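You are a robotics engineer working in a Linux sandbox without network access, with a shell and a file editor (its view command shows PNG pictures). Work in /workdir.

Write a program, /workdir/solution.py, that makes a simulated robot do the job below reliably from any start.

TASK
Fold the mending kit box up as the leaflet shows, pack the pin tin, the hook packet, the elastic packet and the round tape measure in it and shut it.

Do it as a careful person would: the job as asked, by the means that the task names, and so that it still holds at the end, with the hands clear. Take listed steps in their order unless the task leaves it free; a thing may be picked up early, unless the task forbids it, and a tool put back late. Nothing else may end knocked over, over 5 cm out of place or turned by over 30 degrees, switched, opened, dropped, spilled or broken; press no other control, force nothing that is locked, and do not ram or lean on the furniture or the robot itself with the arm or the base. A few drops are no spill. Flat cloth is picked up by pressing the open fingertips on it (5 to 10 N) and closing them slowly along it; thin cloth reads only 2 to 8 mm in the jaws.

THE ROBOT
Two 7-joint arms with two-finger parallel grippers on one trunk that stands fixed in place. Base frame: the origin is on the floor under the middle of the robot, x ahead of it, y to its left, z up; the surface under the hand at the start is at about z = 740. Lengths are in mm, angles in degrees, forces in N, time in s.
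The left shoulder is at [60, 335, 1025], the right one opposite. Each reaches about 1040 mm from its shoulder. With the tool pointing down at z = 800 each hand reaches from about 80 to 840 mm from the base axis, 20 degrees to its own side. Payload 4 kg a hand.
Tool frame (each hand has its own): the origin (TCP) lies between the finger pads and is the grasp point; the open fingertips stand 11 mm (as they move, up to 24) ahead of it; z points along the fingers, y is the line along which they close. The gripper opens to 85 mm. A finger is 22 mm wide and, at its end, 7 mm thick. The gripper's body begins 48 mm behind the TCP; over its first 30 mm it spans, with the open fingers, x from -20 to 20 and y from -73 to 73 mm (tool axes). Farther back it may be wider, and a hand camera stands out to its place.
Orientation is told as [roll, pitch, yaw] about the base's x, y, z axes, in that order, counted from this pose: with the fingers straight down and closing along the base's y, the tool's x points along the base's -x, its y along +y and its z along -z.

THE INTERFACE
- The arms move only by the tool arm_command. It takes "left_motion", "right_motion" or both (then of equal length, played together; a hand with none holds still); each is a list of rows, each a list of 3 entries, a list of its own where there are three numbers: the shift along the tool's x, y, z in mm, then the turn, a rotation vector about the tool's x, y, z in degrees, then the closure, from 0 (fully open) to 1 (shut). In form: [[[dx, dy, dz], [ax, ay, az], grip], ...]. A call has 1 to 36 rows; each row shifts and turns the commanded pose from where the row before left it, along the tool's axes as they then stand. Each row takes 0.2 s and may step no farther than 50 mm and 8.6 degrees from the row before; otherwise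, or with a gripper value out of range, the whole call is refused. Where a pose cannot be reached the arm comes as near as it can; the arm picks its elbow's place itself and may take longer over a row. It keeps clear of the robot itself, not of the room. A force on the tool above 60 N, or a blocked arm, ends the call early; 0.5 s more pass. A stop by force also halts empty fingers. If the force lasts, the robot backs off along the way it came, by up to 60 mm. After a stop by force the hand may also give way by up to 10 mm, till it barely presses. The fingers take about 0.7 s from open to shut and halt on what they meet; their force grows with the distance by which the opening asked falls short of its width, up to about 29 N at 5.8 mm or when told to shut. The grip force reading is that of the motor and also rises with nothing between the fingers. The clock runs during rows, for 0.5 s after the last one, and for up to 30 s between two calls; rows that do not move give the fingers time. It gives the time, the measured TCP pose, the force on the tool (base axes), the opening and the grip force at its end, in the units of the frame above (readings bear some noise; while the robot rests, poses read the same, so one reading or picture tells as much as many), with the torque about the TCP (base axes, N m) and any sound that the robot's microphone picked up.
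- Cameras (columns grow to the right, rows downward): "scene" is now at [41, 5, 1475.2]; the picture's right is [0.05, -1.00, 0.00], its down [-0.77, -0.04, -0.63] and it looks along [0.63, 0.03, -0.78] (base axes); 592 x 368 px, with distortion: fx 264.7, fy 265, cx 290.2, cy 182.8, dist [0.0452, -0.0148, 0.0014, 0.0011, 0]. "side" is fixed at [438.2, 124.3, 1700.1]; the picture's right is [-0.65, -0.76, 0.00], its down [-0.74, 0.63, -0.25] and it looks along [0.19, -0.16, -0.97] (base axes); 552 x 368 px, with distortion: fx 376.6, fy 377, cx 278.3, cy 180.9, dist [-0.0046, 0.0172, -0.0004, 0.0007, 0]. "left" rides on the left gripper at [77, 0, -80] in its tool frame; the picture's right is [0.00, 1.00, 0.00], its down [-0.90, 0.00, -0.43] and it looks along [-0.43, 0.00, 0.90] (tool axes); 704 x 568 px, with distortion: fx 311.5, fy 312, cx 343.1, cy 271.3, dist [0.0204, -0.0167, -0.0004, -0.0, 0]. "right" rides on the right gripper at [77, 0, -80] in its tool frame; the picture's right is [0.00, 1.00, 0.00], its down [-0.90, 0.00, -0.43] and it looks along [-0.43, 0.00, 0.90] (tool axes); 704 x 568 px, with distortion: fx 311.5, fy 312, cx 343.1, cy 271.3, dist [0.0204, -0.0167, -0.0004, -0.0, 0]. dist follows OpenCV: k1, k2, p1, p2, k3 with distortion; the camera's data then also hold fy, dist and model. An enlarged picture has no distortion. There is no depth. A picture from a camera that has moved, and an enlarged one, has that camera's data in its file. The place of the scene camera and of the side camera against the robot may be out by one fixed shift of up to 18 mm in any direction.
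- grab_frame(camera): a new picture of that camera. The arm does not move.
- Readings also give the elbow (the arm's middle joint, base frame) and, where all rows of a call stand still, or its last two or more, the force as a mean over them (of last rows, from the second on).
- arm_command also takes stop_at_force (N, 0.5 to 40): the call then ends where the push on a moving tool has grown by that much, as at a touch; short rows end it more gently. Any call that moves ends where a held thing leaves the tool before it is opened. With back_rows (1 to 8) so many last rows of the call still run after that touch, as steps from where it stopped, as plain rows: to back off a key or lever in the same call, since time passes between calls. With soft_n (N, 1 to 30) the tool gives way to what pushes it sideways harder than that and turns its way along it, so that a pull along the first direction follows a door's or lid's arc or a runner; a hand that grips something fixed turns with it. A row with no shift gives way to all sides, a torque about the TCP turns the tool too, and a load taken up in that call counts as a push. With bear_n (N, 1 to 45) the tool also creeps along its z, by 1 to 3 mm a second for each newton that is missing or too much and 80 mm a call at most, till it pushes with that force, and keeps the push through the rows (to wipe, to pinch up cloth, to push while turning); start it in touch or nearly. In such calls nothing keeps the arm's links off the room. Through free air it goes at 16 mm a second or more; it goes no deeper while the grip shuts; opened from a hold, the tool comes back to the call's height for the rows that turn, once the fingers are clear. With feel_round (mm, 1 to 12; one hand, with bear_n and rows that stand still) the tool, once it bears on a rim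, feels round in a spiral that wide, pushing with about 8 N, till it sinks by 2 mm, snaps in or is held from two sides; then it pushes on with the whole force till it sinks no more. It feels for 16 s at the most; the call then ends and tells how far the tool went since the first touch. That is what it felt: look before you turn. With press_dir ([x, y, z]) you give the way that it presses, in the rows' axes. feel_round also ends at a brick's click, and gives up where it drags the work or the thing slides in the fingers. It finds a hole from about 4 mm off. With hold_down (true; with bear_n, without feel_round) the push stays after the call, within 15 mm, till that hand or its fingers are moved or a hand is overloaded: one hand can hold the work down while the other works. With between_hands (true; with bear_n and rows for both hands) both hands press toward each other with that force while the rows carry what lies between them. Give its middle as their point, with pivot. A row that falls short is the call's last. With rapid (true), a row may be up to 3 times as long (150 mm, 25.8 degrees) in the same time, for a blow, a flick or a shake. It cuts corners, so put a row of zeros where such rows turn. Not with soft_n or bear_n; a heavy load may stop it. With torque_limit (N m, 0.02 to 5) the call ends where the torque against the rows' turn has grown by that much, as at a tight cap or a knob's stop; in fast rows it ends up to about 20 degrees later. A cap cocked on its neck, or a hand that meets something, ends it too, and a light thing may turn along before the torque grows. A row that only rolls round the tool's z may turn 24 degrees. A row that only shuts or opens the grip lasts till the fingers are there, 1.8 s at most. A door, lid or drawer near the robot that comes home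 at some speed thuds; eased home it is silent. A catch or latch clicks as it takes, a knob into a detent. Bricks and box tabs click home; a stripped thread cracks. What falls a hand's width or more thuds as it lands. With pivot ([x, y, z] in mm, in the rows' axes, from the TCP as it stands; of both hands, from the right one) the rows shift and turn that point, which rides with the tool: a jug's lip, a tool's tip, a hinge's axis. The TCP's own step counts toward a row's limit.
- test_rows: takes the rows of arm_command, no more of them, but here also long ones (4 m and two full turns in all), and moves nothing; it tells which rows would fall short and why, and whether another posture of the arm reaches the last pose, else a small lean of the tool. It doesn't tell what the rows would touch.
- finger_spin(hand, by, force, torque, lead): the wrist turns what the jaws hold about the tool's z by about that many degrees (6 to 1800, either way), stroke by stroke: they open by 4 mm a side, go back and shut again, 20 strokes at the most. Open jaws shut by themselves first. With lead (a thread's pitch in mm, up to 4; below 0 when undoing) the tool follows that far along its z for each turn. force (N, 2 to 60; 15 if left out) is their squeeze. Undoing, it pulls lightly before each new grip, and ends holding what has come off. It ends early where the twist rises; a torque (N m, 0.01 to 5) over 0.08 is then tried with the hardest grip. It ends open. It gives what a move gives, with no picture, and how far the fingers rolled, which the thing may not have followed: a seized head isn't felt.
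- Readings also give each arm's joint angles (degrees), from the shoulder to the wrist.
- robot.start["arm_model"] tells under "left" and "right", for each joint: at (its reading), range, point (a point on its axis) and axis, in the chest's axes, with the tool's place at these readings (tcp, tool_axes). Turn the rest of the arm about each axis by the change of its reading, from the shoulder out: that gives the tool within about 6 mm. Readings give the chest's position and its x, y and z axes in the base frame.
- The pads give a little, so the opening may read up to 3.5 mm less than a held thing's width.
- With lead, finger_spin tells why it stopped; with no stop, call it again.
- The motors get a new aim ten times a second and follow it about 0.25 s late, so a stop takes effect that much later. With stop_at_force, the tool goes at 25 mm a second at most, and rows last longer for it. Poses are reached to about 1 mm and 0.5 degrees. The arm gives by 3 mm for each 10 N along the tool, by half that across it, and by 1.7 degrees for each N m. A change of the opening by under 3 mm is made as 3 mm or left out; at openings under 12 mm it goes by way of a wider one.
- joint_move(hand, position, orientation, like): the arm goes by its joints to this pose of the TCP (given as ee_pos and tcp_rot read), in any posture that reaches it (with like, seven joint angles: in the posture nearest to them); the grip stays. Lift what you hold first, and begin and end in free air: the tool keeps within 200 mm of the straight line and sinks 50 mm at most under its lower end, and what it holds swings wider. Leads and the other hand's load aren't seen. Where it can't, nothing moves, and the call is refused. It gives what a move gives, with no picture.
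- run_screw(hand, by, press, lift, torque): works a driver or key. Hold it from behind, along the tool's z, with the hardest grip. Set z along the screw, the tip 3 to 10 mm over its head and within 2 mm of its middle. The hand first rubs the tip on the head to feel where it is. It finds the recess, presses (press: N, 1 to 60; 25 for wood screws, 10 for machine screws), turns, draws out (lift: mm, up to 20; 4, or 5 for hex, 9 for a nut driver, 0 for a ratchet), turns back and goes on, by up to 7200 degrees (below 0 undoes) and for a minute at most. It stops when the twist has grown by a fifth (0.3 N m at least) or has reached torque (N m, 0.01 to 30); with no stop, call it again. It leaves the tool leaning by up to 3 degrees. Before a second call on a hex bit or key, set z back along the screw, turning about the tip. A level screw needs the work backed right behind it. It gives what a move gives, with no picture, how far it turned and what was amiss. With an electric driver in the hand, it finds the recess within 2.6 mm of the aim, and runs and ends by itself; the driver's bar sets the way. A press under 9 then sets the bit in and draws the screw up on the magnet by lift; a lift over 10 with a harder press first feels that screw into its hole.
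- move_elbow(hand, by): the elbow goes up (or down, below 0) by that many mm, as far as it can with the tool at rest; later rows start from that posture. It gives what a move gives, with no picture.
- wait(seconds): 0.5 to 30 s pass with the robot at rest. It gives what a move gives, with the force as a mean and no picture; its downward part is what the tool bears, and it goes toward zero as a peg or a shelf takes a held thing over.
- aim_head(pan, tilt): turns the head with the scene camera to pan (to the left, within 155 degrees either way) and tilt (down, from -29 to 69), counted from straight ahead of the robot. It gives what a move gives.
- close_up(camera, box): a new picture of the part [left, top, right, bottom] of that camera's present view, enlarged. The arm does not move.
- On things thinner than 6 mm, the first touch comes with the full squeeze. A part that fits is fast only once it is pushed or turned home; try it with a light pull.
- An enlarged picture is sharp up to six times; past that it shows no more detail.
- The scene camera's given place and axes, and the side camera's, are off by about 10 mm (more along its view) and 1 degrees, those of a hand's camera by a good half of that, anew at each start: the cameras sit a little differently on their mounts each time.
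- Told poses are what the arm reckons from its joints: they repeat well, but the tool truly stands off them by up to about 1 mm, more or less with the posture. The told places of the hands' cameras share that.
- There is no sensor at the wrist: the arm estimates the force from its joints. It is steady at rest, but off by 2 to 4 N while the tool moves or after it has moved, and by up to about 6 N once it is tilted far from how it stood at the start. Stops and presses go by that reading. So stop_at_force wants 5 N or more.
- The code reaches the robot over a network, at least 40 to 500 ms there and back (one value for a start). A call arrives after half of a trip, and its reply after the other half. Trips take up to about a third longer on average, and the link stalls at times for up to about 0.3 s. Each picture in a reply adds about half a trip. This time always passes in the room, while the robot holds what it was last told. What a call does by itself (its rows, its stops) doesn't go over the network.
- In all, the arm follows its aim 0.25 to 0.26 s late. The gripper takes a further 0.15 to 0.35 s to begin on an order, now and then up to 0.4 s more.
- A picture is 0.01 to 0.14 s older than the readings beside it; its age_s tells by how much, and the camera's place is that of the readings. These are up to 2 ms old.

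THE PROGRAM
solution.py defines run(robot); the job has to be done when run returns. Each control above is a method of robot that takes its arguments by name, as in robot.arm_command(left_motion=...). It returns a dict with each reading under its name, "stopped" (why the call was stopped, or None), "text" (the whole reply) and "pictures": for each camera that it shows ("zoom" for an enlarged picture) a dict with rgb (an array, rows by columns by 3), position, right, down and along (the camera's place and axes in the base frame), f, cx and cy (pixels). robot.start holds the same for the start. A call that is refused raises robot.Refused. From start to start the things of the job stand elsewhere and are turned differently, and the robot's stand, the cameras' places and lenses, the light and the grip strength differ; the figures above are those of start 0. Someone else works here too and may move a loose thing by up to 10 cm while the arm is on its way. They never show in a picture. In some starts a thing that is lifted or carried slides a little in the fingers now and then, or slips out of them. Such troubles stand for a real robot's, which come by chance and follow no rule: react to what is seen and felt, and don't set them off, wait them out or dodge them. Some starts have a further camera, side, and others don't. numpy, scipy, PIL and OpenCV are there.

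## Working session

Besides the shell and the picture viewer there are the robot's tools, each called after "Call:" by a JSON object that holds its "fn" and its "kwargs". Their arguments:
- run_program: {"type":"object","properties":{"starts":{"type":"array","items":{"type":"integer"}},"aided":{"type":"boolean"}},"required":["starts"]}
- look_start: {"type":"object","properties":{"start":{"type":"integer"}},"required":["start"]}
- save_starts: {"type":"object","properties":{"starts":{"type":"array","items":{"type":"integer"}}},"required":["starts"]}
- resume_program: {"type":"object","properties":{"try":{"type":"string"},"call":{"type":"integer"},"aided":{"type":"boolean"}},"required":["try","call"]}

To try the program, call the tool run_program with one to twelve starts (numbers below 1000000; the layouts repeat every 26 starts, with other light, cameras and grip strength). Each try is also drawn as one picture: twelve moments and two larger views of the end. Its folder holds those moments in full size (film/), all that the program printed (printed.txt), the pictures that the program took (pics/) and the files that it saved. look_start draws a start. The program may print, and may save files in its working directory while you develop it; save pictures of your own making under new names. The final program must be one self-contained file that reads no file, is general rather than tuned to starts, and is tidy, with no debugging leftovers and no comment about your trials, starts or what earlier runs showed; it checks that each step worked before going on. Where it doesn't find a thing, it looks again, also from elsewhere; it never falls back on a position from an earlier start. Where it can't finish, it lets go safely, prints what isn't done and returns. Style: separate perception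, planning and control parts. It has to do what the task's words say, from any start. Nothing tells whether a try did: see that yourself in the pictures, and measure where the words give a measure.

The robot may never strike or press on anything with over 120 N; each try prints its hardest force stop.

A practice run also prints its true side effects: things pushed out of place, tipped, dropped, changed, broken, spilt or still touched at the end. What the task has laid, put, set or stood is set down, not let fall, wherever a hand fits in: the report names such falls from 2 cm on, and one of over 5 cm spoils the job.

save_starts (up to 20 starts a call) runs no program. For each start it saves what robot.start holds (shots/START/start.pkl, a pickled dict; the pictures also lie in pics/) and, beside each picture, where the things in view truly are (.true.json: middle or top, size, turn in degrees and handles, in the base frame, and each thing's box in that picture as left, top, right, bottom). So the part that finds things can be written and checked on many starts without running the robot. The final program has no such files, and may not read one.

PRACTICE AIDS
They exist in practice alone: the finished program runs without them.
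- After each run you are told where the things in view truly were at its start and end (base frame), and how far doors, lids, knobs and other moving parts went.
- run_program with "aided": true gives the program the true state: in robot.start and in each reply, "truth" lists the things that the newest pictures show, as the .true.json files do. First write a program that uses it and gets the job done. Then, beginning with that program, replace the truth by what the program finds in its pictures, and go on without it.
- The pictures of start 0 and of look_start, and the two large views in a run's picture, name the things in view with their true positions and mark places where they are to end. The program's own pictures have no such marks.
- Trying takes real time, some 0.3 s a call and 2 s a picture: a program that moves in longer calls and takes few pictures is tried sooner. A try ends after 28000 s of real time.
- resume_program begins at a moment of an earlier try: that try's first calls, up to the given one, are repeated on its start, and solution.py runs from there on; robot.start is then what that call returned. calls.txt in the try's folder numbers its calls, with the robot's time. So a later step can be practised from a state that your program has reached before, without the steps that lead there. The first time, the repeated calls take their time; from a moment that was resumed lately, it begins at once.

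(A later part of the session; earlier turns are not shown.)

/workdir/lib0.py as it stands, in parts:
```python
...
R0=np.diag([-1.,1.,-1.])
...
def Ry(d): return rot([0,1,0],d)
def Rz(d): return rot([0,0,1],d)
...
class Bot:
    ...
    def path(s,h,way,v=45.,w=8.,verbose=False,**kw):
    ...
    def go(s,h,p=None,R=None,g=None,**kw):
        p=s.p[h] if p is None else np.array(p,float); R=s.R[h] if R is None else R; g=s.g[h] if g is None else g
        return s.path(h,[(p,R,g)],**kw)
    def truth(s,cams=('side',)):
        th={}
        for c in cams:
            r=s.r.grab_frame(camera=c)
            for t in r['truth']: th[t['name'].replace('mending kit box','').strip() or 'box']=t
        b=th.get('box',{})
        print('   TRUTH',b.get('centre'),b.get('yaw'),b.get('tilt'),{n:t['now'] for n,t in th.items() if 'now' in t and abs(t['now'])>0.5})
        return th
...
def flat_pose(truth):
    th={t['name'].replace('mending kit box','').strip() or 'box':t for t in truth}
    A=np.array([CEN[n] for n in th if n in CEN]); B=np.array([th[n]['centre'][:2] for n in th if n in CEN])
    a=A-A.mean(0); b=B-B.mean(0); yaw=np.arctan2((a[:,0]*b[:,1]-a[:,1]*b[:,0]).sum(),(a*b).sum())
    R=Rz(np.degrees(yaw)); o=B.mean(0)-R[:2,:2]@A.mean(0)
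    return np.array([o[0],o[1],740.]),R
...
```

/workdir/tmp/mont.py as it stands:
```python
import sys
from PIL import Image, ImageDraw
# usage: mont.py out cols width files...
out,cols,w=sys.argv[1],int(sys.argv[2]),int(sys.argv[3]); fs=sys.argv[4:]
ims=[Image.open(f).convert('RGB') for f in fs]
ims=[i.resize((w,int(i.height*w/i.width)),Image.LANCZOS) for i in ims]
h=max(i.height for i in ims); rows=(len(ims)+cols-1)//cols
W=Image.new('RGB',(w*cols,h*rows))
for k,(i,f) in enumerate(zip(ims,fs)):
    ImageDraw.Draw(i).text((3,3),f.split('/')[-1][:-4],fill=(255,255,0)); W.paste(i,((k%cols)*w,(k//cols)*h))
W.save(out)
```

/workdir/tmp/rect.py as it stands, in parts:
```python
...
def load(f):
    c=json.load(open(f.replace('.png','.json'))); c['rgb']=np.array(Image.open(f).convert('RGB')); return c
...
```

Call:
{"fn": "run_program", "kwargs": {"starts": [5], "aided": true}}

```text
start 5: the program ran to its end; ended at 111 s after 68 calls; force stops 0; side effects: kit box is still touched; picture: runs/010_start5/film.png
truly, at the start (base frame, mm): mending kit box middle [637.0, -14.0, 741.0], turned -5.0 degrees; pin tin middle [602.0, -258.0, 749.0], turned -34.0 degrees; mending kit box inside top [637.0, -12.0, 743.0], turned -5.0 degrees; hook packet middle [667.0, -460.0, 749.0], turned -80.0 degrees; elastic packet middle [668.0, 456.0, 749.0], turned 99.0 degrees; round tape measure middle [865.0, 251.0, 749.0], turned -25.0 degrees; mending kit box left lid wing middle [555.0, 195.0, 741.0], turned to 0.0 degrees (shut 90.0, open 0.0); mending kit box left back ear middle [536.0, 96.0, 741.0], turned to 0.0 degrees (shut 90.0, open 0.0); mending kit box lid middle [655.0, 182.0, 741.0], turned to 0.0 degrees (shut 90.0, open 0.0); mending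 kit box left front ear middle [517.0, -106.0, 741.0], turned to -0.0 degrees (shut 90.0, open 0.0); mending kit box back wall middle [646.0, 87.0, 741.0], turned to -0.0 degrees (shut 90.0, open 0.0); mending kit box inner wall middle [623.0, -170.0, 741.0], turned to 0.0 degrees (shut 90.0, open 0.0); mending kit box wall top middle [625.0, -143.0, 741.0], turned to -0.0 degrees (shut 90.0, open 0.0); mending kit box left side middle [526.0, -4.0, 741.0], turned to 0.0 degrees (shut 90.0, open 0.0); mending kit box lid flap middle [664.0, 273.0, 741.0], turned to 0.0 degrees (shut 90.0, open 0.0); mending kit box front wall middle [628.0, -115.0, 741.0], turned to -0.0 degrees (shut 90.0, open 0.0)
truly, at the end (base frame, mm): mending kit box middle [566.0, -9.0, 741.0], turned 8.0 degrees; pin tin middle [602.0, -258.0, 749.0], turned -34.0 degrees; mending kit box inside top [565.0, -7.0, 743.0], turned 8.0 degrees; hook packet middle [667.0, -460.0, 749.0], turned -80.0 degrees; elastic packet middle [668.0, 456.0, 749.0], turned 99.0 degrees; round tape measure middle [865.0, 251.0, 749.0], turned -25.0 degrees; mending kit box back wall middle [552.0, 91.0, 742.0], turned to 0.0 degrees (shut 90.0, open 0.0); mending kit box left side middle [457.0, -25.0, 749.0], turned to 17.3 degrees (shut 90.0, open 0.0); mending kit box left back ear middle [443.0, 75.0, 749.0], turned to 0.5 degrees (shut 90.0, open 0.0); mending kit box left front ear middle [471.0, -126.0, 749.0], turned to -0.0 degrees (shut 90.0, open 0.0); mending kit box right back ear middle [661.0, 106.0, 742.0], turned to 1.1 degrees (shut 90.0, open 0.0); mending kit box right side middle [676.0, 6.0, 742.0], turned to 0.1 degrees (shut 90.0, open 0.0); mending kit box lid middle [538.0, 186.0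, 742.0], turned to -0.0 degrees (shut 90.0, open 0.0); mending kit box front wall middle [580.0, -109.0, 742.0], turned to 0.1 degrees (shut 90.0, open 0.0); mending kit box left lid wing middle [438.0, 175.0, 742.0], turned to 0.0 degrees (shut 90.0, open 0.0); mending kit box right lid wing middle [637.0, 203.0, 742.0], turned to 0.0 degrees (shut 90.0, open 0.0)
truly, parts that move: mending kit box left lid wing turns from 90 (shut) to 0 (open) degrees: 0 at the start, 0 to 0 on the way, 0 at the end; mending kit box left back ear turns from 90 (shut) to 0 (open) degrees: 0 at the start, 0 to 0.5 on the way, 0.5 at the end; mending kit box lid turns from 90 (shut) to 0 (open) degrees: 0 at the start, 0 to 0 on the way, -0 at the end; mending kit box left front ear turns from 90 (shut) to 0 (open) degrees: -0 at the start, -0 to -0 on the way, -0 at the end; mending kit box back wall turns from 90 (shut) to 0 (open) degrees: -0 at the start, -0 to 3.7 on the way, 0 at the end; mending kit box inner wall turns from 90 (shut) to 0 (open) degrees: 0 at the start, 0 to 0 on the way, 0 at the end; mending kit box wall top turns from 90 (shut) to 0 (open) degrees: -0 at the start, -0 to -0 on the way, -0 at the end; mending kit box left side turns from 90 (shut) to 0 (open) degrees: 0 at the start, 0 to 47.8 on the way, 17.3 at the end
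3, -36.1, 770.9] err [-1.1  0.5 -1.1] 0.1 F [1.9, -0.7, -3.7] w 0.0  
   TRUTH [533.0, -16.0, 746.0] -3.0 3 {'left side': 42.8, 'back wall': 3.4, 'right back ear': 3.2}
t37 r [401.6, -36.4, 776.7] err [-1.6  0.3 -1.3] 0.1 F [0.7, 0.9, -0.8] w 0.0  
   TRUTH [533.0, -16.0, 746.0] -3.0 4 {'left side': 47.8, 'back wall': 3.7, 'right back ear': 3.4}
t38 r [359.9, -33.4, 769.0] err [-0.5 -0.1 -1. ] 0.2 F [3.7, 0.4, -0.2] w 0.0  
   TRUTH [533.0, -16.0, 741.0] -3.0 0 {'left side': 21.1, 'right back ear': 1.2}
t41 r [363.4, -33.5, 769.5] err [-1.   0.1  0.1] 0.3 F [1.6, -0.1, 0.1] w 0.0  
t42 r [383.4, -35.8, 768.4] err [-0.9 -0.6 -1. ] 0.2 F [0.2, -0.7, 2.1] w 0.0  
t43 r [391.1, -35.7, 781.8] err [-3.2  0.3 -0.6] 0.3 F [-2.4, 0.1, 0.9] w 0.0  
t44 r [403.5, -37.6, 782.6] err [-5.8 -0.4  0.2] 0.6 F [-9.1, -1.8, 6.5] w 0.0  
   TRUTH [542.0, -14.0, 741.0] -1.0 0 {'left side': 33.4, 'right back ear': 1.2}
t45 r [384.1, -35.2, 781.8] err [-0.2 -0.  -0.6] 0.3 F [1.7, -1.2, 0.8] w 0.0  
   TRUTH [542.0, -14.0, 741.0] -1.0 0 {'left side': 21.0, 'right back ear': 1.2}
t47 r [418.5, -40.3, 781.8] err [-8.7 -1.7 -0.6] 1.2 F [-11.6, -5.5, 6.3] w 0.0  
   TRUTH [559.0, -9.0, 741.0] 4.0 0 {'left side': 22.7, 'right back ear': 1.1}
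t48 r [392.9, -33.7, 781.7] err [ 8.6  1.5 -0.7] 1.3 F [1.5, -0.3, 0.5] w 0.0  
   TRUTH [558.0, -9.0, 741.0] 4.0 0 {'left side': 21.2, 'right back ear': 1.1}
t50 r [444.2, -40.0, 782.5] err [ 0.1 -0.1  0.1] 0.2 F [1.0, -0.5, 0.8] w 0.0  
   TRUTH [569.0, -7.0, 741.0] 8.0 0 {'left side': 17.5, 'right back ear': 1.1}
t51 r [383.4, -35.2, 782.4] err [-0.9 -0.   0. ] 0.1 F [0.9, -1.2, 1.0] w 0.0  
   TRUTH [569.0, -8.0, 741.0] 8.0 0 {'left side': 17.5, 'right back ear': 1.1}
t54 r [458.6, -40.6, 782.3] err [-0.5  0.5 -0.1] 0.2 F [2.3, -2.0, 0.7] w 0.0  
   TRUTH [568.0, -8.0, 741.0] 8.0 0 {'left side': 17.3, 'right back ear': 1.1}
t55 r [383.9, -35.1, 782.5] err [-0.4  0.1  0.1] 0.1 F [2.2, -0.3, 0.6] w 0.0  
   TRUTH [568.0, -8.0, 741.0] 8.0 0 {'left side': 17.3, 'right back ear': 1.1}
t58 r [474.2, -41.9, 782.8] err [0.2 0.4 0.4] 0.3 F [3.6, 0.0, 0.6] w 0.0  
   TRUTH [568.0, -8.0, 741.0] 8.0 0 {'left side': 17.3, 'right back ear': 1.1}
t59 r [383.9, -33.9, 783.7] err [-0.4  1.3  1.3] 0.1 F [2.3, -0.4, 0.4] w 0.0  
   TRUTH [568.0, -8.0, 741.0] 8.0 0 {'left side': 17.3, 'right back ear': 1.1}
   TRUTH [567.0, -9.0, 741.0] 8.0 0 {'left side': 17.3, 'right back ear': 1.1}
   TRUTH [566.0, -9.0, 741.0] 8.0 0 {'left side': 17.3, 'right back ear': 1.1}
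```

```bash
cd /workdir; head -41 runs/010_start5/printed.txt
```

```text
t2 l [643.2, 45.9, 823.7] err [ 0.7  0.4 -0.7] 0.2 F [-0.5, -1.1, 1.8] w 0.0  
t3 l [642.9, 45.4, 772.0] err [ 0.4 -0.1 -0.4] 0.1 F [-0.1, 0.5, 1.2] w 0.0  
t4 l [642.9, 45.7, 766.3] err [0.4 0.2 1.9] 0.1 F [-2.4, 0.8, 4.4] w 0.0  
t11 l [548.3, 44.1, 766.3] err [ 5.8 -1.4  3.9] 0.6 F [3.3, 1.5, 10.7] w 0.0  
   TRUTH [562.0, -16.0, 741.0] -5.0 0 {}
   TRUTH [561.0, -16.0, 741.0] -5.0 0 {}
t14 l [514.8, 43.7, 766.4] err [ 0.5 -0.4  0.1] 0.0 F [2.9, 1.7, 10.3] w 0.0  
   TRUTH [534.0, -17.0, 741.0] -4.0 0 {}
t16 l [507.4, 43.7, 766.3] err [ 0.1 -0.4  0. ] 0.1 F [3.2, 2.8, 9.6] w 0.0  
   TRUTH [527.0, -17.0, 741.0] -5.0 0 {}
t17 l [503.3, 44.5, 810.5] err [-4.   0.4 -5.8] 0.6 F [-0.5, -0.6, -0.5] w 0.0  
t20 l [540.7, 43.7, 809.2] err [-0.4 -0.3  0.2] 0.3 F [-2.3, -1.3, 1.0] w 85.2  
t21 l [541.6, 42.8, 760.2] err [ 0.5 -1.2 -0.8] 0.3 F [-1.6, 0.2, 0.8] w 85.2  
t22 l [541.5, 42.7, 757.3] err [ 0.4 -1.3 10.3] 0.2 F [-3.5, 1.9, 19.4] w 85.6  
t25 r [340.0, -31.9, 819.5] err [-0.5 -0.2 -0.5] 0.2 F [2.9, -0.6, -1.2] w 0.0  
t26 r [339.9, -31.8, 734.8] err [-0.6 -0.1 -0.2] 0.2 F [1.9, -1.5, -1.3] w 0.0  
t28 r [386.4, -35.9, 733.5] err [-3.9 -0.2 -1.5] 0.2 F [-2.9, -1.3, -0.1] w 0.0  
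   TRUTH [530.0, -17.0, 741.0] -4.0 0 {'left side': 4.0}
t30 r [389.2, -36.6, 742.8] err [-4.1 -0.7 -2.2] 0.3 F [-1.8, -0.1, -2.0] w 0.0  
   TRUTH [532.0, -17.0, 742.0] -4.0 1 {'left side': 13.7}
t31 r [391.0, -36.5, 747.1] err [-3.8 -0.5 -2.9] 0.3 F [-2.8, -1.1, -3.2] w 0.0  
   TRUTH [532.0, -16.0, 743.0] -3.0 1 {'left side': 17.8, 'back wall': 1.3, 'right back ear': 1.2}
t32 r [392.8, -36.7, 752.2] err [-3.5 -0.6 -2.8] 0.2 F [-0.3, -1.7, -3.5] w 0.0  
   TRUTH [533.0, -16.0, 743.0] -3.0 1 {'left side': 24.4, 'back wall': 1.2, 'right back ear': 1.4}
t33 r [395.4, -36.7, 757.4] err [-2.4 -0.4 -2.6] 0.2 F [-1.3, 0.6, -2.0] w 0.0  
   TRUTH [533.0, -16.0, 743.0] -3.0 1 {'left side': 30.8, 'back wall': 1.3, 'right back ear': 1.4}
t34 r [397.6, -36.0, 763.8] err [-2.   0.4 -2.2] 0.1 F [0.9, -0.3, -2.7] w 0.0  
   TRUTH [533.0, -16.0, 745.0] -3.0 3 {'left side': 35.9, 'back wall': 2.7, 'right back ear': 2.6}
t36 r [400.3, -36.1, 770.9] err [-1.1  0.5 -1.1] 0.1 F [1.9, -0.7, -3.7] w 0.0  
   TRUTH [533.0, -16.0, 746.0] -3.0 3 {'left side': 42.8, 'back wall': 3.4, 'right back ear': 3.2}
t37 r [401.6, -36.4, 776.7] err [-1.6  0.3 -1.3] 0.1 F [0.7, 0.9, -0.8] w 0.0  
   TRUTH [533.0, -16.0, 746.0] -3.0 4 {'left side': 47.8, 'back wall': 3.7, 'right back ear': 3.4}
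t38 r [359.9, -33.4, 769.0] err [-0.5 -0.1 -1. ] 0.2 F [3.7, 0.4, -0.2] w 0.0  
   TRUTH [533.0, -16.0, 741.0] -3.0 0 {'left side': 21.1, 'right back ear': 1.2}
t41 r [363.4, -33.5, 769.5] err [-1.   0.1  0.1] 0.3 F [1.6, -0.1, 0.1] w 0.0  
t42 r [383.4, -35.8, 768.4] err [-0.9 -0.6 -1. ] 0.2 F [0.2, -0.7, 2.1] w 0.0  
t43 r [391.1, -35.7, 781.8] err [-3.2  0.3 -0.6] 0.3 F [-2.4, 0.1, 0.9] w 0.0  
t44 r [403.5, -37.6, 782.6] err [-5.8 -0.4  0.2] 0.6 F [-9.1, -1.8, 6.5] w 0.0  
   TRUTH [542.0, -14.0, 741.0] -1.0 0 {'left side': 33.4, 'right back ear': 1.2}
t45 r [384.1, -35.2, 781.8] err [-0.2 -0.  -0.6] 0.3 F [1.7, -1.2, 0.8] w 0.0  
   TRUTH [542.0, -14.0, 741.0] -1.0 0 {'left side': 21.0, 'right back ear': 1.2}
```

```bash
cd /workdir; sed -n 1,16p runs/010_start5/calls.txt | tr '\n' ';'; cat >> lib0.py <<'EOF'
import builtins
_LOG=[]
def print(*a):
    _LOG.append(' '.join(str(x) for x in a))
    with open('log.txt','w') as f: f.write('\n'.join(_LOG)+'\n')
EOF
cat lib0.py > solution.py; cat >> solution.py <<'EOF'
def run(robot):
    b=Bot(robot)
    o,B=flat_pose(robot.grab_frame(camera='side')['truth'])
    def P(u,v,z,R,L=24.4): return o+B@np.array([u,v,z])-L*R[:,2]
    RL=B@Ry(25)@Rz(180)@R0
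    b.go('left',b.p['left']+[0,0,50],B@Rz(90)@R0,0)
    b.go('left',P(-30,0,60,RL,11),RL,0)
    b.go('left',P(-30,0,12,RL,11))
    b.go('left',P(-30,0,-4,RL,11),v=3)
    RR=B@Ry(-35)@R0
    up=-RR[:,0]
    def C(u,z): return P(u,0,z,RR)-11*up
    def W(a,r):
        a=np.radians(a); return C(-86.5-r*np.cos(a)-1.5*np.sin(a),1.5+r*np.sin(a)-1.5*np.cos(a))
    b.go('right',P(-170,0,60,RR),RR,1)
    b.go('right',C(-160,-12))
    b.go('right',C(-126,-12),v=10)
    b.go('right',W(15,40),v=5)
    prev=15
    for a in (30,45,60,75,90,105,120,135,150):
        b.path('right',[(W(x,40),RR,1) for x in np.arange(max(15,prev-40),a+1,5)],v=8)
        b.truth(); prev=a
        if a==120: robot.close_up(camera='scene',box=[230,130,370,260])
        b.path('right',[(W(x,40),RR,1) for x in np.arange(a,max(0,a*.4-15),-10)],v=10)
        b.truth()
    robot.wait(seconds=20); b.truth()
    robot.wait(seconds=30); b.truth()
EOF
```

```text
1 1.8 s arm_command;2 2.7 s arm_command;3 3.9 s arm_command;4 11.3 s arm_command;5 11.3 s grab_frame;6 11.4 s grab_frame;7 14.4 s arm_command;8 14.5 s grab_frame;9 15.7 s arm_command;10 15.8 s grab_frame;11 16.8 s arm_command;12 16.9 s grab_frame;13 19.9 s arm_command;14 20.8 s arm_command;15 22.4 s arm_command;16 25.1 s arm_command;
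```

Call:
{"fn": "resume_program", "kwargs": {"try": "010_start5", "call": 11, "aided": true}}

```text
start 5: the program ran to its end; ended at 130 s after 50 calls; force stops 0; side effects: kit box is still touched; picture: runs/011_start5/film.png
truly, at the start (base frame, mm): mending kit box middle [637.0, -14.0, 741.0], turned -5.0 degrees; pin tin middle [602.0, -258.0, 749.0], turned -34.0 degrees; mending kit box inside top [637.0, -12.0, 743.0], turned -5.0 degrees; hook packet middle [667.0, -460.0, 749.0], turned -80.0 degrees; elastic packet middle [668.0, 456.0, 749.0], turned 99.0 degrees; round tape measure middle [865.0, 251.0, 749.0], turned -25.0 degrees; mending kit box left lid wing middle [555.0, 195.0, 741.0], turned to 0.0 degrees (shut 90.0, open 0.0); mending kit box left back ear middle [536.0, 96.0, 741.0], turned to 0.0 degrees (shut 90.0, open 0.0); mending kit box lid middle [655.0, 182.0, 741.0], turned to 0.0 degrees (shut 90.0, open 0.0); mending kit box left front ear middle [517.0, -106.0, 741.0], turned to -0.0 degrees (shut 90.0, open 0.0); mending kit box back wall middle [646.0, 87.0, 741.0], turned to -0.0 degrees (shut 90.0, open 0.0); mending kit box inner wall middle [623.0, -170.0, 741.0], turned to 0.0 degrees (shut 90.0, open 0.0); mending kit box wall top middle [625.0, -143.0, 741.0], turned to -0.0 degrees (shut 90.0, open 0.0); mending kit box left side middle [526.0, -4.0, 741.0], turned to 0.0 degrees (shut 90.0, open 0.0); mending kit box lid flap middle [664.0, 273.0, 741.0], turned to 0.0 degrees (shut 90.0, open 0.0); mending kit box front wall middle [628.0, -115.0, 741.0], turned to -0.0 degrees (shut 90.0, open 0.0)
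truly, at the end (base frame, mm): mending kit box middle [528.0, -18.0, 741.0], turned -4.0 degrees; pin tin middle [602.0, -258.0, 749.0], turned -34.0 degrees; mending kit box inside top [529.0, -16.0, 743.0], turned -4.0 degrees; hook packet middle [667.0, -460.0, 749.0], turned -80.0 degrees; elastic packet middle [668.0, 456.0, 749.0], turned 99.0 degrees; round tape measure middle [865.0, 251.0, 749.0], turned -25.0 degrees; mending kit box left side middle [436.0, -10.0, 765.0], turned to 74.1 degrees (shut 90.0, open 0.0); mending kit box front wall middle [521.0, -119.0, 741.0], turned to -0.0 degrees (shut 90.0, open 0.0); mending kit box back wall middle [536.0, 83.0, 741.0], turned to 0.0 degrees (shut 90.0, open 0.0); mending kit box left back ear middle [443.0, 90.0, 765.0], turned to -0.8 degrees (shut 90.0, open 0.0); mending kit box left front ear middle [427.0, -113.0, 765.0], turned to -0.8 degrees (shut 90.0, open 0.0); mending kit box wall top middle [518.0, -146.0, 741.0], turned to -0.0 degrees (shut 90.0, open 0.0); mending kit box right side middle [639.0, -26.0, 742.0], turned to 0.0 degrees (shut 90.0, open 0.0); mending kit box inner wall middle [516.0, -174.0, 742.0], turned to -0.0 degrees (shut 90.0, open 0.0); mending kit box right back ear middle [647.0, 74.0, 742.0], turned to 0.0 degrees (shut 90.0, open 0.0); mending kit box right front ear middle [631.0, -129.0, 742.0], turned to -0.0 degrees (shut 90.0, open 0.0)
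truly, parts that move: mending kit box left lid wing turns from 90 (shut) to 0 (open) degrees: 0 at the start, 0 to 0 on the way, 0 at the end; mending kit box left back ear turns from 90 (shut) to 0 (open) degrees: 0 at the start, -10.6 to 0 on the way, -0.8 at the end; mending kit box lid turns from 90 (shut) to 0 (open) degrees: 0 at the start, 0 to 0 on the way, -0 at the end; mending kit box left front ear turns from 90 (shut) to 0 (open) degrees: -0 at the start, -10.6 to -0 on the way, -0.8 at the end; mending kit box back wall turns from 90 (shut) to 0 (open) degrees: -0 at the start, -0 to -0 on the way, 0 at the end; mending kit box inner wall turns from 90 (shut) to 0 (open) degrees: 0 at the start, 0 to 0 on the way, -0 at the end; mending kit box wall top turns from 90 (shut) to 0 (open) degrees: -0 at the start, -0 to -0 on the way, -0 at the end; mending kit box left side turns from 90 (shut) to 0 (open) degrees: 0 at the start, 0 to 140.4 on the way, 74.1 at the end
```

```bash
cd /workdir; cat $(ls -d runs/* | tail -1)/log.txt | cut -c1-130
```

```text
t20 l [503.6, 44.2, 860.7] err [ 0.2 -0.2  0.2] 0.2 F [-1.6, -1.6, 0.1] w 85.2  
t23 l [501.5, -14.5, 810.2] err [ 0.5 -0.1  0.2] 0.3 F [-1.0, -0.6, -0.8] w 85.2  
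t24 l [501.1, -14.2, 762.2] err [0.1 0.2 0.2] 0.1 F [0.6, -0.2, -0.9] w 85.2  
t26 l [501.2, -14.3, 756.5] err [ 0.2  0.1 10.5] 0.2 F [-6.3, 2.9, 17.9] w 85.6  
t28 r [342.3, -1.5, 821.0] err [-0.5  0.3  1. ] 0.1 F [3.7, -0.2, 0.1] w 0.0  
t30 r [344.2, -2.5, 741.6] err [ 0.4 -0.6 -0.1] 0.1 F [1.4, 0.1, -0.1] w 0.0  
t31 r [377.1, -4.8, 741.5] err [-0.6 -0.2 -0.2] 0.2 F [1.5, 1.4, -1.1] w 0.0  
t33 r [378.1, -4.8, 762.9] err [-0.1 -0.2 -1.2] 0.4 F [-0.1, 0.7, -5.4] w 0.0  
t34 r [381.9, -5.3, 772.9] err [ 0.1 -0.4 -1. ] 0.2 F [1.8, -0.7, -3.6] w 0.0  
   TRUTH [528.0, -17.0, 741.0] -4.0 0 {'left side': 32.9}
t36 r [377.3, -4.4, 760.7] err [-0.3  0.2  0.1] 0.2 F [2.9, -0.4, -0.3] w 0.0  
   TRUTH [528.0, -17.0, 741.0] -4.0 0 {'left side': 18.4}
t38 r [387.1, -5.5, 781.7] err [-0.7 -0.1 -0.7] 0.3 F [1.1, 0.3, -4.6] w 0.0  
   TRUTH [528.0, -17.0, 741.0] -4.0 0 {'left side': 44.3}
t39 r [377.5, -4.9, 757.4] err [ 0.3 -0.4  0.2] 0.1 F [4.2, 2.0, -0.1] w 0.0  
   TRUTH [528.0, -17.0, 741.0] -4.0 0 {'left side': 19.4}
t42 r [394.3, -6.0, 788.0] err [-1.6  0.  -1.1] 0.3 F [-1.5, -1.1, -1.9] w 0.0  
   TRUTH [528.0, -17.0, 741.0] -4.0 0 {'left side': 55.6}
t44 r [377.3, -4.5, 760.7] err [-0.3  0.1  0.1] 0.3 F [2.7, 1.2, 1.0] w 0.0  
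   TRUTH [528.0, -17.0, 741.0] -4.0 0 {'left side': 25.7}
t47 r [403.2, -6.7, 793.4] err [-2.1  0.1 -0. ] 0.4 F [-1.3, 0.2, -1.5] w 0.0  
   TRUTH [528.0, -17.0, 741.0] -4.0 0 {'left side': 69.9}
t49 r [379.7, -4.5, 770.7] err [-0.6  0.3 -0. ] 0.2 F [4.0, -0.6, 0.3] w 0.0  
   TRUTH [528.0, -17.0, 741.0] -4.0 0 {'left side': 33.2}
t52 r [414.0, -7.3, 796.0] err [-1.6  0.3  0.8] 0.4 F [-1.1, 0.5, 0.0] w 0.0  
   TRUTH [528.0, -17.0, 741.0] -4.0 0 {'left side': 85.0}
t54 r [381.5, -5.0, 774.0] err [-0.3 -0.1  0.1] 0.3 F [4.7, 1.3, -1.7] w 0.0  
   TRUTH [528.0, -17.0, 741.0] -4.0 0 {'left side': 41.5}
t57 r [424.8, -8.1, 795.3] err [-1.2  0.3  1.1] 0.2 F [-0.1, -0.3, 1.5] w 0.0  
   TRUTH [528.0, -17.0, 741.0] -4.0 0 {'left side': 99.9}
t60 r [383.5, -5.2, 776.6] err [-0.1 -0.2 -0.3] 0.2 F [2.8, 1.1, -1.4] w 0.0  
   TRUTH [528.0, -17.0, 741.0] -4.0 0 {'left side': 49.9}
t63 r [435.2, -8.9, 792.3] err [-0.5  0.3  1.7] 0.2 F [0.3, -0.6, 1.1] w 0.0  
   TRUTH [528.0, -18.0, 741.0] -4.0 0 {'left side': 115.2}
t66 r [385.0, -5.5, 779.4] err [-0.6 -0.3 -0.3] 0.2 F [3.0, -0.1, -0.5] w 0.0  
   TRUTH [528.0, -18.0, 741.0] -4.0 0 {'left side': 58.1}
t69 r [444.4, -9.5, 785.9] err [0.2 0.4 1.4] 0.2 F [1.4, -0.5, 1.4] w 0.0  
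   TRUTH [528.0, -18.0, 741.0] -4.0 0 {'left side': 131.0}
t72 r [387.6, -5.4, 782.4] err [-0.2 -0.  -0. ] 0.2 F [3.2, -0.3, 0.2] w 0.0  
   TRUTH [528.0, -18.0, 741.0] -4.0 0 {'left side': 66.3}
t76 r [449.1, -9.6, 780.9] err [-1.8  0.8  4.4] 0.4 F [-2.0, -0.8, 9.1] w 0.0  
   TRUTH [528.0, -18.0, 741.0] -4.0 0 {'left side': 140.4, 'left back ear': -10.6, 'left front ear': -10.6}
t79 r [390.0, -5.8, 785.6] err [-0.3 -0.2  0.7] 0.2 F [2.5, 0.6, 1.3] w 0.0  
   TRUTH [528.0, -18.0, 741.0] -4.0 0 {'left side': 74.1, 'left back ear': -0.8, 'left front ear': -0.8}
   TRUTH [528.0, -18.0, 741.0] -4.0 0 {'left side': 74.1, 'left back ear': -0.8, 'left front ear': -0.8}
   TRUTH [528.0, -18.0, 741.0] -4.0 0 {'left side': 74.1, 'left back ear': -0.8, 'left front ear': -0.8}
```

```bash
cd /workdir; cat lib0.py > solution.py; cat >> solution.py <<'EOF'
def run(robot):
    b=Bot(robot)
    o,B=flat_pose(robot.start['truth'])
    def P(u,v,z,R,L=24.4): return o+B@np.array([u,v,z])-L*R[:,2]
    RL=B@Ry(20)@Rz(180)@R0
    b.go('right',b.p['right']+[-100,-100,0])
    b.go('left',b.p['left'],B@Rz(90)@R0,0)
    b.go('left',P(-30,0,60,RL,11),RL,0)
    b.go('left',P(-30,0,12,RL,11))
    b.go('left',P(-30,0,3,RL,11),v=3)
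    b.go('left',bear_n=35,hold_down=True,press_dir=(RL.T@[0,0,-1]).tolist())
    print(b.last['text'])
    RR=B@Ry(-3)@R0
    b.go('right',P(-160,0,60,RR),RR,1)
    b.go('right',P(-160,0,5,RR))
    b.go('right',P(-160,0,0.5,RR))
    for u in (-146,-142,-138,-135):
        b.go('right',P(u,0,0.5,RR))
    b.truth()
    def arc(a,r): return P(-86.5-r*np.cos(np.radians(a))-11,0,r*np.sin(np.radians(a)),RR)
    for a in (3,6,10,15,20,30):
        b.go('right',arc(a,37+a*.2),v=2)
        b.truth()
    print(b.last['text'])
    robot.close_up(camera='scene',box=[230,130,370,260])
    b.go('right',P(-150,0,22,RR),v=10)
    b.truth()
    RR=B@Ry(-35)@R0
    up=-RR[:,0]
    def C(u,z): return P(u,0,z,RR)-11*up
    def W(a,r):
        a=np.radians(a); return C(-86.5-r*np.cos(a)-1.5*np.sin(a),1.5+r*np.sin(a)-1.5*np.cos(a))
    b.go('right',C(-160,30),RR)
    b.go('right',C(-150,13),RR)
    b.go('right',C(-128,13),RR,v=5)
    for dwell in (0,0,5,25):
        b.path('right',[(W(x,40),RR,1) for x in np.arange(20,121,5)],v=8)
        if dwell: robot.wait(seconds=dwell)
        b.truth()
        b.path('right',[(W(x,40),RR,1) for x in np.arange(120,20,-10)],v=10)
        b.truth()
EOF
```

```text
(no output)
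```

Call:
{"fn": "run_program", "kwargs": {"starts": [5], "aided": true}}

```text
start 5: the program ran to its end; ended at 96 s after 50 calls; force stops 0; side effects: kit box is still touched; picture: runs/012_start5/film.png
truly, at the start (base frame, mm): mending kit box middle [637.0, -14.0, 741.0], turned -5.0 degrees; pin tin middle [602.0, -258.0, 749.0], turned -34.0 degrees; mending kit box inside top [637.0, -12.0, 743.0], turned -5.0 degrees; hook packet middle [667.0, -460.0, 749.0], turned -80.0 degrees; elastic packet middle [668.0, 456.0, 749.0], turned 99.0 degrees; round tape measure middle [865.0, 251.0, 749.0], turned -25.0 degrees; mending kit box left lid wing middle [555.0, 195.0, 741.0], turned to 0.0 degrees (shut 90.0, open 0.0); mending kit box left back ear middle [536.0, 96.0, 741.0], turned to 0.0 degrees (shut 90.0, open 0.0); mending kit box lid middle [655.0, 182.0, 741.0], turned to 0.0 degrees (shut 90.0, open 0.0); mending kit box left front ear middle [517.0, -106.0, 741.0], turned to -0.0 degrees (shut 90.0, open 0.0); mending kit box back wall middle [646.0, 87.0, 741.0], turned to -0.0 degrees (shut 90.0, open 0.0); mending kit box inner wall middle [623.0, -170.0, 741.0], turned to 0.0 degrees (shut 90.0, open 0.0); mending kit box wall top middle [625.0, -143.0, 741.0], turned to -0.0 degrees (shut 90.0, open 0.0); mending kit box left side middle [526.0, -4.0, 741.0], turned to 0.0 degrees (shut 90.0, open 0.0); mending kit box lid flap middle [664.0, 273.0, 741.0], turned to 0.0 degrees (shut 90.0, open 0.0); mending kit box front wall middle [628.0, -115.0, 741.0], turned to -0.0 degrees (shut 90.0, open 0.0)
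truly, at the end (base frame, mm): mending kit box middle [638.0, -15.0, 741.0], turned -5.0 degrees; pin tin middle [602.0, -258.0, 749.0], turned -34.0 degrees; mending kit box inside top [638.0, -13.0, 743.0], turned -5.0 degrees; hook packet middle [667.0, -460.0, 749.0], turned -80.0 degrees; elastic packet middle [668.0, 456.0, 749.0], turned 99.0 degrees; round tape measure middle [865.0, 251.0, 749.0], turned -25.0 degrees; mending kit box left side middle [527.0, -5.0, 742.0], turned to 0.0 degrees (shut 90.0, open 0.0); mending kit box front wall middle [628.0, -116.0, 741.0], turned to -0.0 degrees (shut 90.0, open 0.0); mending kit box back wall middle [647.0, 86.0, 741.0], turned to 0.0 degrees (shut 90.0, open 0.0); mending kit box left front ear middle [518.0, -107.0, 742.0], turned to -0.0 degrees (shut 90.0, open 0.0); mending kit box left back ear middle [536.0, 96.0, 742.0], turned to 0.0 degrees (shut 90.0, open 0.0); mending kit box wall top middle [626.0, -143.0, 741.0], turned to -0.0 degrees (shut 90.0, open 0.0); mending kit box right side middle [748.0, -25.0, 742.0], turned to 0.0 degrees (shut 90.0, open 0.0); mending kit box inner wall middle [623.0, -171.0, 741.0], turned to 0.0 degrees (shut 90.0, open 0.0); mending kit box right back ear middle [757.0, 75.0, 742.0], turned to 0.0 degrees (shut 90.0, open 0.0); mending kit box right front ear middle [739.0, -127.0, 742.0], turned to -0.0 degrees (shut 90.0, open 0.0)
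truly, parts that move: mending kit box left lid wing turns from 90 (shut) to 0 (open) degrees: 0 at the start, 0 to 0 on the way, 0 at the end; mending kit box left back ear turns from 90 (shut) to 0 (open) degrees: 0 at the start, 0 to 0 on the way, 0 at the end; mending kit box lid turns from 90 (shut) to 0 (open) degrees: 0 at the start, 0 to 0 on the way, 0 at the end; mending kit box left front ear turns from 90 (shut) to 0 (open) degrees: -0 at the start, -0 to -0 on the way, -0 at the end; mending kit box back wall turns from 90 (shut) to 0 (open) degrees: -0 at the start, -0 to -0 on the way, 0 at the end; mending kit box inner wall turns from 90 (shut) to 0 (open) degrees: 0 at the start, 0 to 0 on the way, 0 at the end; mending kit box wall top turns from 90 (shut) to 0 (open) degrees: -0 at the start, -0 to -0 on the way, -0 at the end; mending kit box left side turns from 90 (shut) to 0 (open) degrees: 0 at the start, 0 to 0 on the way, 0 at the end
```

```bash
cd /workdir; cat $(ls -d runs/* | tail -1)/log.txt | grep -v "^right_\|^chest\|^head\|joint\|elbow\|gripper" | cut -c1-200
```

```text
t1 r [410.0, -286.1, 1027.1] err [-1.   0.   0.4] 0.2 F [0.8, -0.8, 1.8] w 85.2  
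t4 l [516.1, 169.4, 1001.1] err [-0.2 -0.2  0.4] 0.1 F [-0.9, 0.4, 1.5] w 85.2  
t14 l [608.2, -11.7, 756.5] err [-2.7  0.1  3.2] 0.9 F [-2.6, 1.6, 5.3] w 85.2  
time: 14.4
left_ee_pos: [608.2, -11.6, 756.6]
left_tcp_rot: [0.9, -17.9, 168.6]
left_ft_force: [-2.2, 0.6, 5.1]
left_still pressing with: 35
left_wrist_torque: [0.18, -0.16, 0.18]
t17 r [474.2, -8.1, 830.7] err [-2.2 -8.7  6.3] 0.4 F [-0.1, -0.5, 0.2] w 0.0  ['right hand out of reach, approached as far as the arm can: row 8 (row 8: the arm would meet the other arm; short by 10.
t19 r [474.9, -6.1, 824.9] err [-1.5 -6.7 55.5] 0.1 F [1.2, 1.3, 2.3] w 0.0  ['right hand out of reach, approached as far as the arm can: row 1 (row 1: the arm would meet the other arm; short by 26.0 
t20 r [474.8, -6.2, 822.0] err [-1.6 -6.8 57.1] 0.0 F [0.0, 0.9, -1.1] w 0.0  ['right hand out of reach, approached as far as the arm can: row 1 (row 1: the arm would meet the other arm; short by 28.0
t20 r [474.8, -6.1, 822.0] err [-15.6  -5.4  57.1] 0.0 F [0.0, 1.0, -1.0] w 0.0  ['right hand out of reach, approached as far as the arm can: row 1 (row 1: the arm would meet the other arm; short by 3
t21 r [474.8, -6.1, 822.1] err [-19.6  -5.1  57.2] 0.0 F [0.1, 1.0, -1.0] w 0.0  ['right hand out of reach, approached as far as the arm can: row 1 (row 1: the arm would meet the other arm; short by 3
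t22 r [474.9, -6.0, 822.0] err [-23.4  -4.6  57.1] 0.0 F [0.2, 1.0, -1.0] w 0.0  ['right hand out of reach, approached as far as the arm can: row 1 (row 1: the arm would meet the other arm; short by 3
t23 r [474.9, -6.1, 822.0] err [-26.4  -4.4  57.1] 0.0 F [0.1, 1.1, -1.0] w 0.0  ['right hand out of reach, approached as far as the arm can: row 1 (row 1: the arm would meet the other arm; short by 3
   TRUTH [638.0, -15.0, 741.0] -5.0 0 {}
t30 r [479.8, -5.2, 810.1] err [-21.5  -3.5  43.8] 0.1 F [1.2, -0.1, 0.8] w 0.0  
   TRUTH [638.0, -15.0, 741.0] -5.0 0 {}
t36 r [479.8, -5.2, 810.1] err [-21.   -3.6  41.7] 0.0 F [1.3, -0.1, 0.8] w 0.0  
   TRUTH [638.0, -15.0, 741.0] -5.0 0 {}
t41 r [479.8, -5.2, 810.1] err [-20.6  -3.6  39. ] 0.0 F [1.4, -0.1, 0.8] w 0.0  
   TRUTH [638.0, -15.0, 741.0] -5.0 0 {}
t46 r [479.8, -5.2, 810.1] err [-20.4  -3.6  35.4] 0.0 F [1.6, -0.2, 0.7] w 0.0  
   TRUTH [638.0, -15.0, 741.0] -5.0 0 {}
t51 r [479.8, -5.2, 810.1] err [-20.5  -3.6  31.7] 0.0 F [1.5, 0.0, 0.7] w 0.0  
   TRUTH [638.0, -15.0, 741.0] -5.0 0 {}
t55 r [479.8, -5.1, 810.1] err [-21.8  -3.4  24.2] 0.0 F [1.3, 0.1, 0.7] w 0.0  
   TRUTH [638.0, -15.0, 741.0] -5.0 0 {}
time: 54.7
left_ee_pos: [608.3, -11.7, 756.6]
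left_tcp_rot: [0.9, -17.9, 168.5]
left_ft_force: [-2.0, 0.4, 4.8]
left_still pressing with: 35
left_wrist_torque: [0.13, -0.15, 0.18]
t56 r [479.8, -5.2, 810.1] err [-6.6 -4.9 23.7] 0.0 F [1.5, 0.0, 0.7] w 0.0  ['right hand out of reach, approached as far as the arm can: row 1 (row 1: the arm would meet the other arm; short by 8.0 m
   TRUTH [638.0, -15.0, 741.0] -5.0 0 {}
t57 r [479.8, -5.2, 810.1] err [25.  -7.8 26.4] 32.0 F [1.6, 0.1, 0.8] w 0.0  ['right hand out of reach, approached as far as the arm can: row 1 (row 1: the arm would meet the other arm; short by 7.0 
t57 r [479.8, -5.1, 810.1] err [15.  -6.8 43.4] 32.0 F [1.4, -0.1, 0.6] w 0.0  ['right hand out of reach, approached as far as the arm can: row 1 (row 1: the arm would meet the other arm; short by 9.0
t58 r [479.8, -5.2, 810.1] err [-6.9 -4.9 43.4] 32.0 F [1.4, 0.1, 0.6] w 0.0  ['right hand out of reach, approached as far as the arm can: row 1 (row 1: the arm would meet the other arm; short by 5.0 
t59 r [479.8, -5.2, 810.1] err [-66.8   0.7  19.5] 32.0 F [1.4, -0.1, 0.7] w 0.0  ['right hand out of reach, approached as far as the arm can: row 1 (row 1: the arm would meet the other arm; short by 
   TRUTH [638.0, -15.0, 741.0] -5.0 0 {}
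t60 r [479.8, -5.1, 810.1] err [-13.   -4.2  36.2] 32.0 F [1.6, 0.0, 0.7] w 0.0  ['right hand out of reach, approached as far as the arm can: row 1 (row 1: the arm would meet the other arm; short by 1
   TRUTH [638.0, -15.0, 741.0] -5.0 0 {}
t61 r [479.8, -5.1, 810.1] err [-66.8   0.8  19.5] 32.0 F [1.3, 0.2, 0.8] w 0.0  ['right hand out of reach, approached as far as the arm can: row 1 (row 1: the arm would meet the other arm; short by 7
   TRUTH [638.0, -15.0, 741.0] -5.0 0 {}
t62 r [479.8, -5.2, 810.1] err [-13.   -4.3  36.2] 32.0 F [1.6, -0.1, 0.8] w 0.0  ['right hand out of reach, approached as far as the arm can: row 1 (row 1: the arm would meet the other arm; short by 
   TRUTH [638.0, -15.0, 741.0] -5.0 0 {}
t62 r [479.8, -5.2, 810.1] err [-66.8   0.7  19.5] 32.0 F [1.5, 0.0, 0.6] w 0.0  ['right hand out of reach, approached as far as the arm can: row 1 (row 1: the arm would meet the other arm; short by 7
   TRUTH [638.0, -15.0, 741.0] -5.0 0 {}
t69 r [479.8, -5.2, 810.1] err [-13.   -4.3  36.2] 32.0 F [1.3, 0.1, 0.8] w 0.0  ['right hand out of reach, approached as far as the arm can: row 1 (row 1: the arm would meet the other arm; short by 1
   TRUTH [638.0, -15.0, 741.0] -5.0 0 {}
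t70 r [479.8, -5.2, 810.1] err [-66.8   0.7  19.5] 32.0 F [1.5, -0.1, 0.7] w 0.0  ['right hand out of reach, approached as far as the arm can: row 1 (row 1: the arm would meet the other arm; short by 
   TRUTH [638.0, -15.0, 741.0] -5.0 0 {}
t96 r [479.8, -5.2, 810.1] err [-13.   -4.3  36.2] 32.0 F [1.7, -0.1, 0.7] w 0.0  ['right hand out of reach, approached as far as the arm can: row 1 (row 1: the arm would meet the other arm; short by 
   TRUTH [638.0, -15.0, 741.0] -5.0 0 {}
```

```bash
cd /workdir; head -22 runs/012_start5/log.txt | cut -c1-330; python3 tmp/mont.py tmp/a.png 2 592 runs/012_start5/film/02*  runs/012_start5/film/05*
```

```text
t1 r [410.0, -286.1, 1027.1] err [-1.   0.   0.4] 0.2 F [0.8, -0.8, 1.8] w 85.2  
t4 l [516.1, 169.4, 1001.1] err [-0.2 -0.2  0.4] 0.1 F [-0.9, 0.4, 1.5] w 85.2  
t7 l [603.9, 0.6, 822.0] err [-7.  12.4 11.7] 6.2 F [-0.5, -1.1, -0.1] w 85.2  ['left hand out of reach, approached as far as the arm can: row 12 (row 12: joint 4 at its end (1 is at the shoulder); short by 19.0 mm and 6.0 degrees)']
t10 l [607.0, -5.8, 782.3] err [-3.9  6.  20. ] 0.4 F [-0.4, -0.7, 0.2] w 85.2  ['left hand out of reach, approached as far as the arm can: row 2 (row 2: joint 4 at its end (1 is at the shoulder); short by 21.0 mm and 0.0 degrees)']
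t14 l [608.2, -11.7, 756.5] err [-2.7  0.1  3.2] 0.9 F [-2.6, 1.6, 5.3] w 85.2  
t14 l [608.2, -11.6, 756.6] err [-2.7  0.2  3.3] 0.8 F [-2.2, 0.6, 5.1] w 85.2  ['left hand out of reach, approached as far as the arm can: row 1 (row 1: joint 4 at its end (1 is at the shoulder); short by 0.0 mm and 0.0 degrees)']
time: 14.4
left_ee_pos: [608.2, -11.6, 756.6]
left_tcp_rot: [0.9, -17.9, 168.6]
left_ft_force: [-2.2, 0.6, 5.1]
left_still pressing with: 35
left_wrist_torque: [0.18, -0.16, 0.18]
left_gripper_width: 85.2
left_gripper_force: 0.4
left_joint angles: [29.1, 87.2, 17.1, 1.1, -23.5, 108.5, -18.6]
left_elbow: [429.9, 131.0, 1043.0]
left hand out of reach, approached as far as the arm can: row 1 (row 1: joint 4 at its end (1 is at the shoulder); short by 0.0 mm and 0.0 degrees)
right_ee_pos: [410.7, -285.7, 1026.7]
right_tcp_rot: [0.0, -0.2, 0.0]
right_ft_force: [3.2, -1.4, 1.8]
right_wrist_torque: [0.29, 0.37, -0.01]
right_gripper_width: 85.2
```

View /workdir/tmp/a.png

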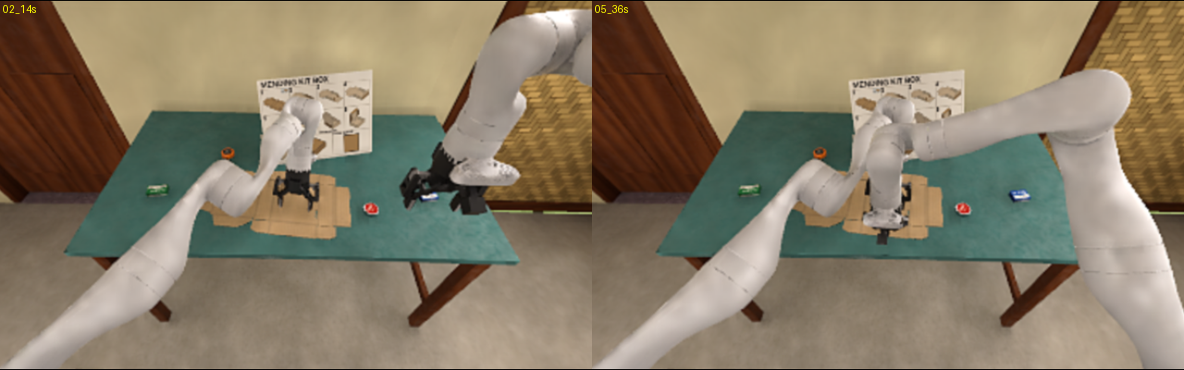

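```bash
cd /workdir; cat lib0.py > solution.py; cat >> solution.py <<'EOF'
def run(robot):
    b=Bot(robot)
    o,B=flat_pose(robot.grab_frame(camera='side')['truth'])
    def P(u,v,z,R,L=24.4): return o+B@np.array([u,v,z])-L*R[:,2]
    RL=B@Ry(3)@Rz(180)@R0
    b.go('left',b.p['left']+[50,100,50],B@Rz(90)@R0,1)
    b.go('left',P(160,20,60,RL),RL,1)
    RH=B@Ry(-30)@R0
    b.go('right',P(35,20,60,RH,11),RH,0)
    b.go('right',P(35,20,14,RH,11))
    b.go('right',P(35,20,7,RH,11),v=3)
    b.go('right',bear_n=35,hold_down=True,press_dir=(RH.T@[0,0,-1]).tolist())
    b.go('left',P(160,20,5,RL))
    b.go('left',P(160,20,0.5,RL))
    for u in (146,142,138,135):
        b.go('left',P(u,20,0.5,RL)); print(b.last['right_ft_force'],b.last['right_ee_pos'])
    b.truth()
    def arc(a,r): return P(86.5+r*np.cos(np.radians(a))+11,20,r*np.sin(np.radians(a)),RL)
    for a in (3,6,10,15,20,30):
        b.go('left',arc(a,37+a*.2),v=2)
        b.truth()
    robot.close_up(camera='scene',box=[230,130,370,260])
    b.go('left',P(150,20,22,RL),v=10)
    b.truth()
    b.go('left',P(150,150,100,RL))
    # dwell test on the near wall
    b.go('right',b.p['right']+[0,0,50])
    b.go('right',b.p['right']+[-100,-100,0],g=1)
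    o,B=flat_pose([t for t in robot.grab_frame(camera='side')['truth'] if 'right' not in t['name']])
    RL=B@Ry(25)@Rz(180)@R0
    b.go('left',P(-30,0,80,RL,11),RL,0)
    b.go('left',P(-30,0,12,RL,11))
    b.go('left',P(-30,0,-4,RL,11),v=3)
    RR=B@Ry(-35)@R0
    up=-RR[:,0]
    def C(u,z): return P(u,0,z,RR)-11*up
    def W(a,r):
        a=np.radians(a); return C(-86.5-r*np.cos(a)-1.5*np.sin(a),1.5+r*np.sin(a)-1.5*np.cos(a))
    b.go('right',P(-170,0,60,RR),RR,1)
    b.go('right',C(-160,-12))
    b.go('right',C(-126,-12),v=10)
    for dwell in (0,0,5,25):
        b.path('right',[(W(x,40),RR,1) for x in np.arange(15,121,5)],v=8)
        if dwell: robot.wait(seconds=dwell)
        b.truth()
        b.path('right',[(W(x,40),RR,1) for x in np.arange(120,20,-10)],v=10)
        b.truth()
EOF
cat > kin.py <<'EOF'
"""Offline arm model for choosing poses."""
import numpy as np, pickle
from scipy.spatial.transform import Rotation as Rot
M=pickle.load(open('/workdir/shots/0/start.pkl','rb'))['arm_model']
CH=np.array([0,0,1024.8])
def fk(h,q):
    m=M[h]; R=np.eye(3); t=np.zeros(3); pts=[]; axs=[]
    for a,p,q0,qi in zip(m['axis'],m['point'],m['at'],q):
        a=np.array(a); a=a/np.linalg.norm(a); p=np.array(p)
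        pts.append(R@p+t+CH); axs.append(R@a)
        Q=Rot.from_rotvec(a*np.radians(qi-q0)).as_matrix()
        t=t+R@(p-Q@p); R=R@Q
    return R@np.array(m['tcp'])+t+CH, R@np.array(m['tool_axes']).T, np.array(pts), np.array(axs)
def ik(h,p,R,q=None,it=60):
    q=np.array(M[h]['at'] if q is None else q,float); lim=np.array(M[h]['range'])
    for i in range(it):
        pp,RR,pts,axs=fk(h,q)
        e=np.r_[(p-pp)/300,Rot.from_matrix(R@RR.T).as_rotvec()]
        if np.abs(e).max()<2e-4 and i>3: break
        e=e*min(1,0.3/(np.linalg.norm(e)+1e-9))
        J=np.vstack([np.cross(axs,pp-pts).T/300,axs.T])
        Jp=J.T@np.linalg.inv(J@J.T+1e-3*np.eye(6))
        g=np.zeros(7); g[:3]=np.cross(axs[:3],pts[3]-pts[:3])[:,2]/400*0.05*(i<it//2)
        q=np.clip(q+np.degrees(Jp@e+(np.eye(7)-Jp@J)@g),lim[:,0],lim[:,1])
    pp,RR,pts,axs=fk(h,q)
    return q,np.linalg.norm(p-pp),np.degrees(np.linalg.norm(Rot.from_matrix(R@RR.T).as_rotvec())),pts
if __name__=='__main__':
    p,R,pts,_=fk('left',[29.1,87.2,17.1,1.1,-23.5,108.5,-18.6]); print(p,pts,np.linalg.norm(pts[5]-pts[1]))
EOF
python3 kin.py
```

```text
[608.35643279 -12.28495807 756.62668524] [[  60.          330.          896.4       ]
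 [  62.59390724  334.74569755 1024.8       ]
 [ 249.31148313  238.07942072 1034.97977307]
 [ 429.98779455  130.4207516  1043.38580979]
 [ 609.72624221   24.77426466 1047.89914902]
 [ 702.44435184  -26.32093023 1051.14463897]
 [ 651.46640648  -18.81820991  891.76682284]] 735.1678319631998
```

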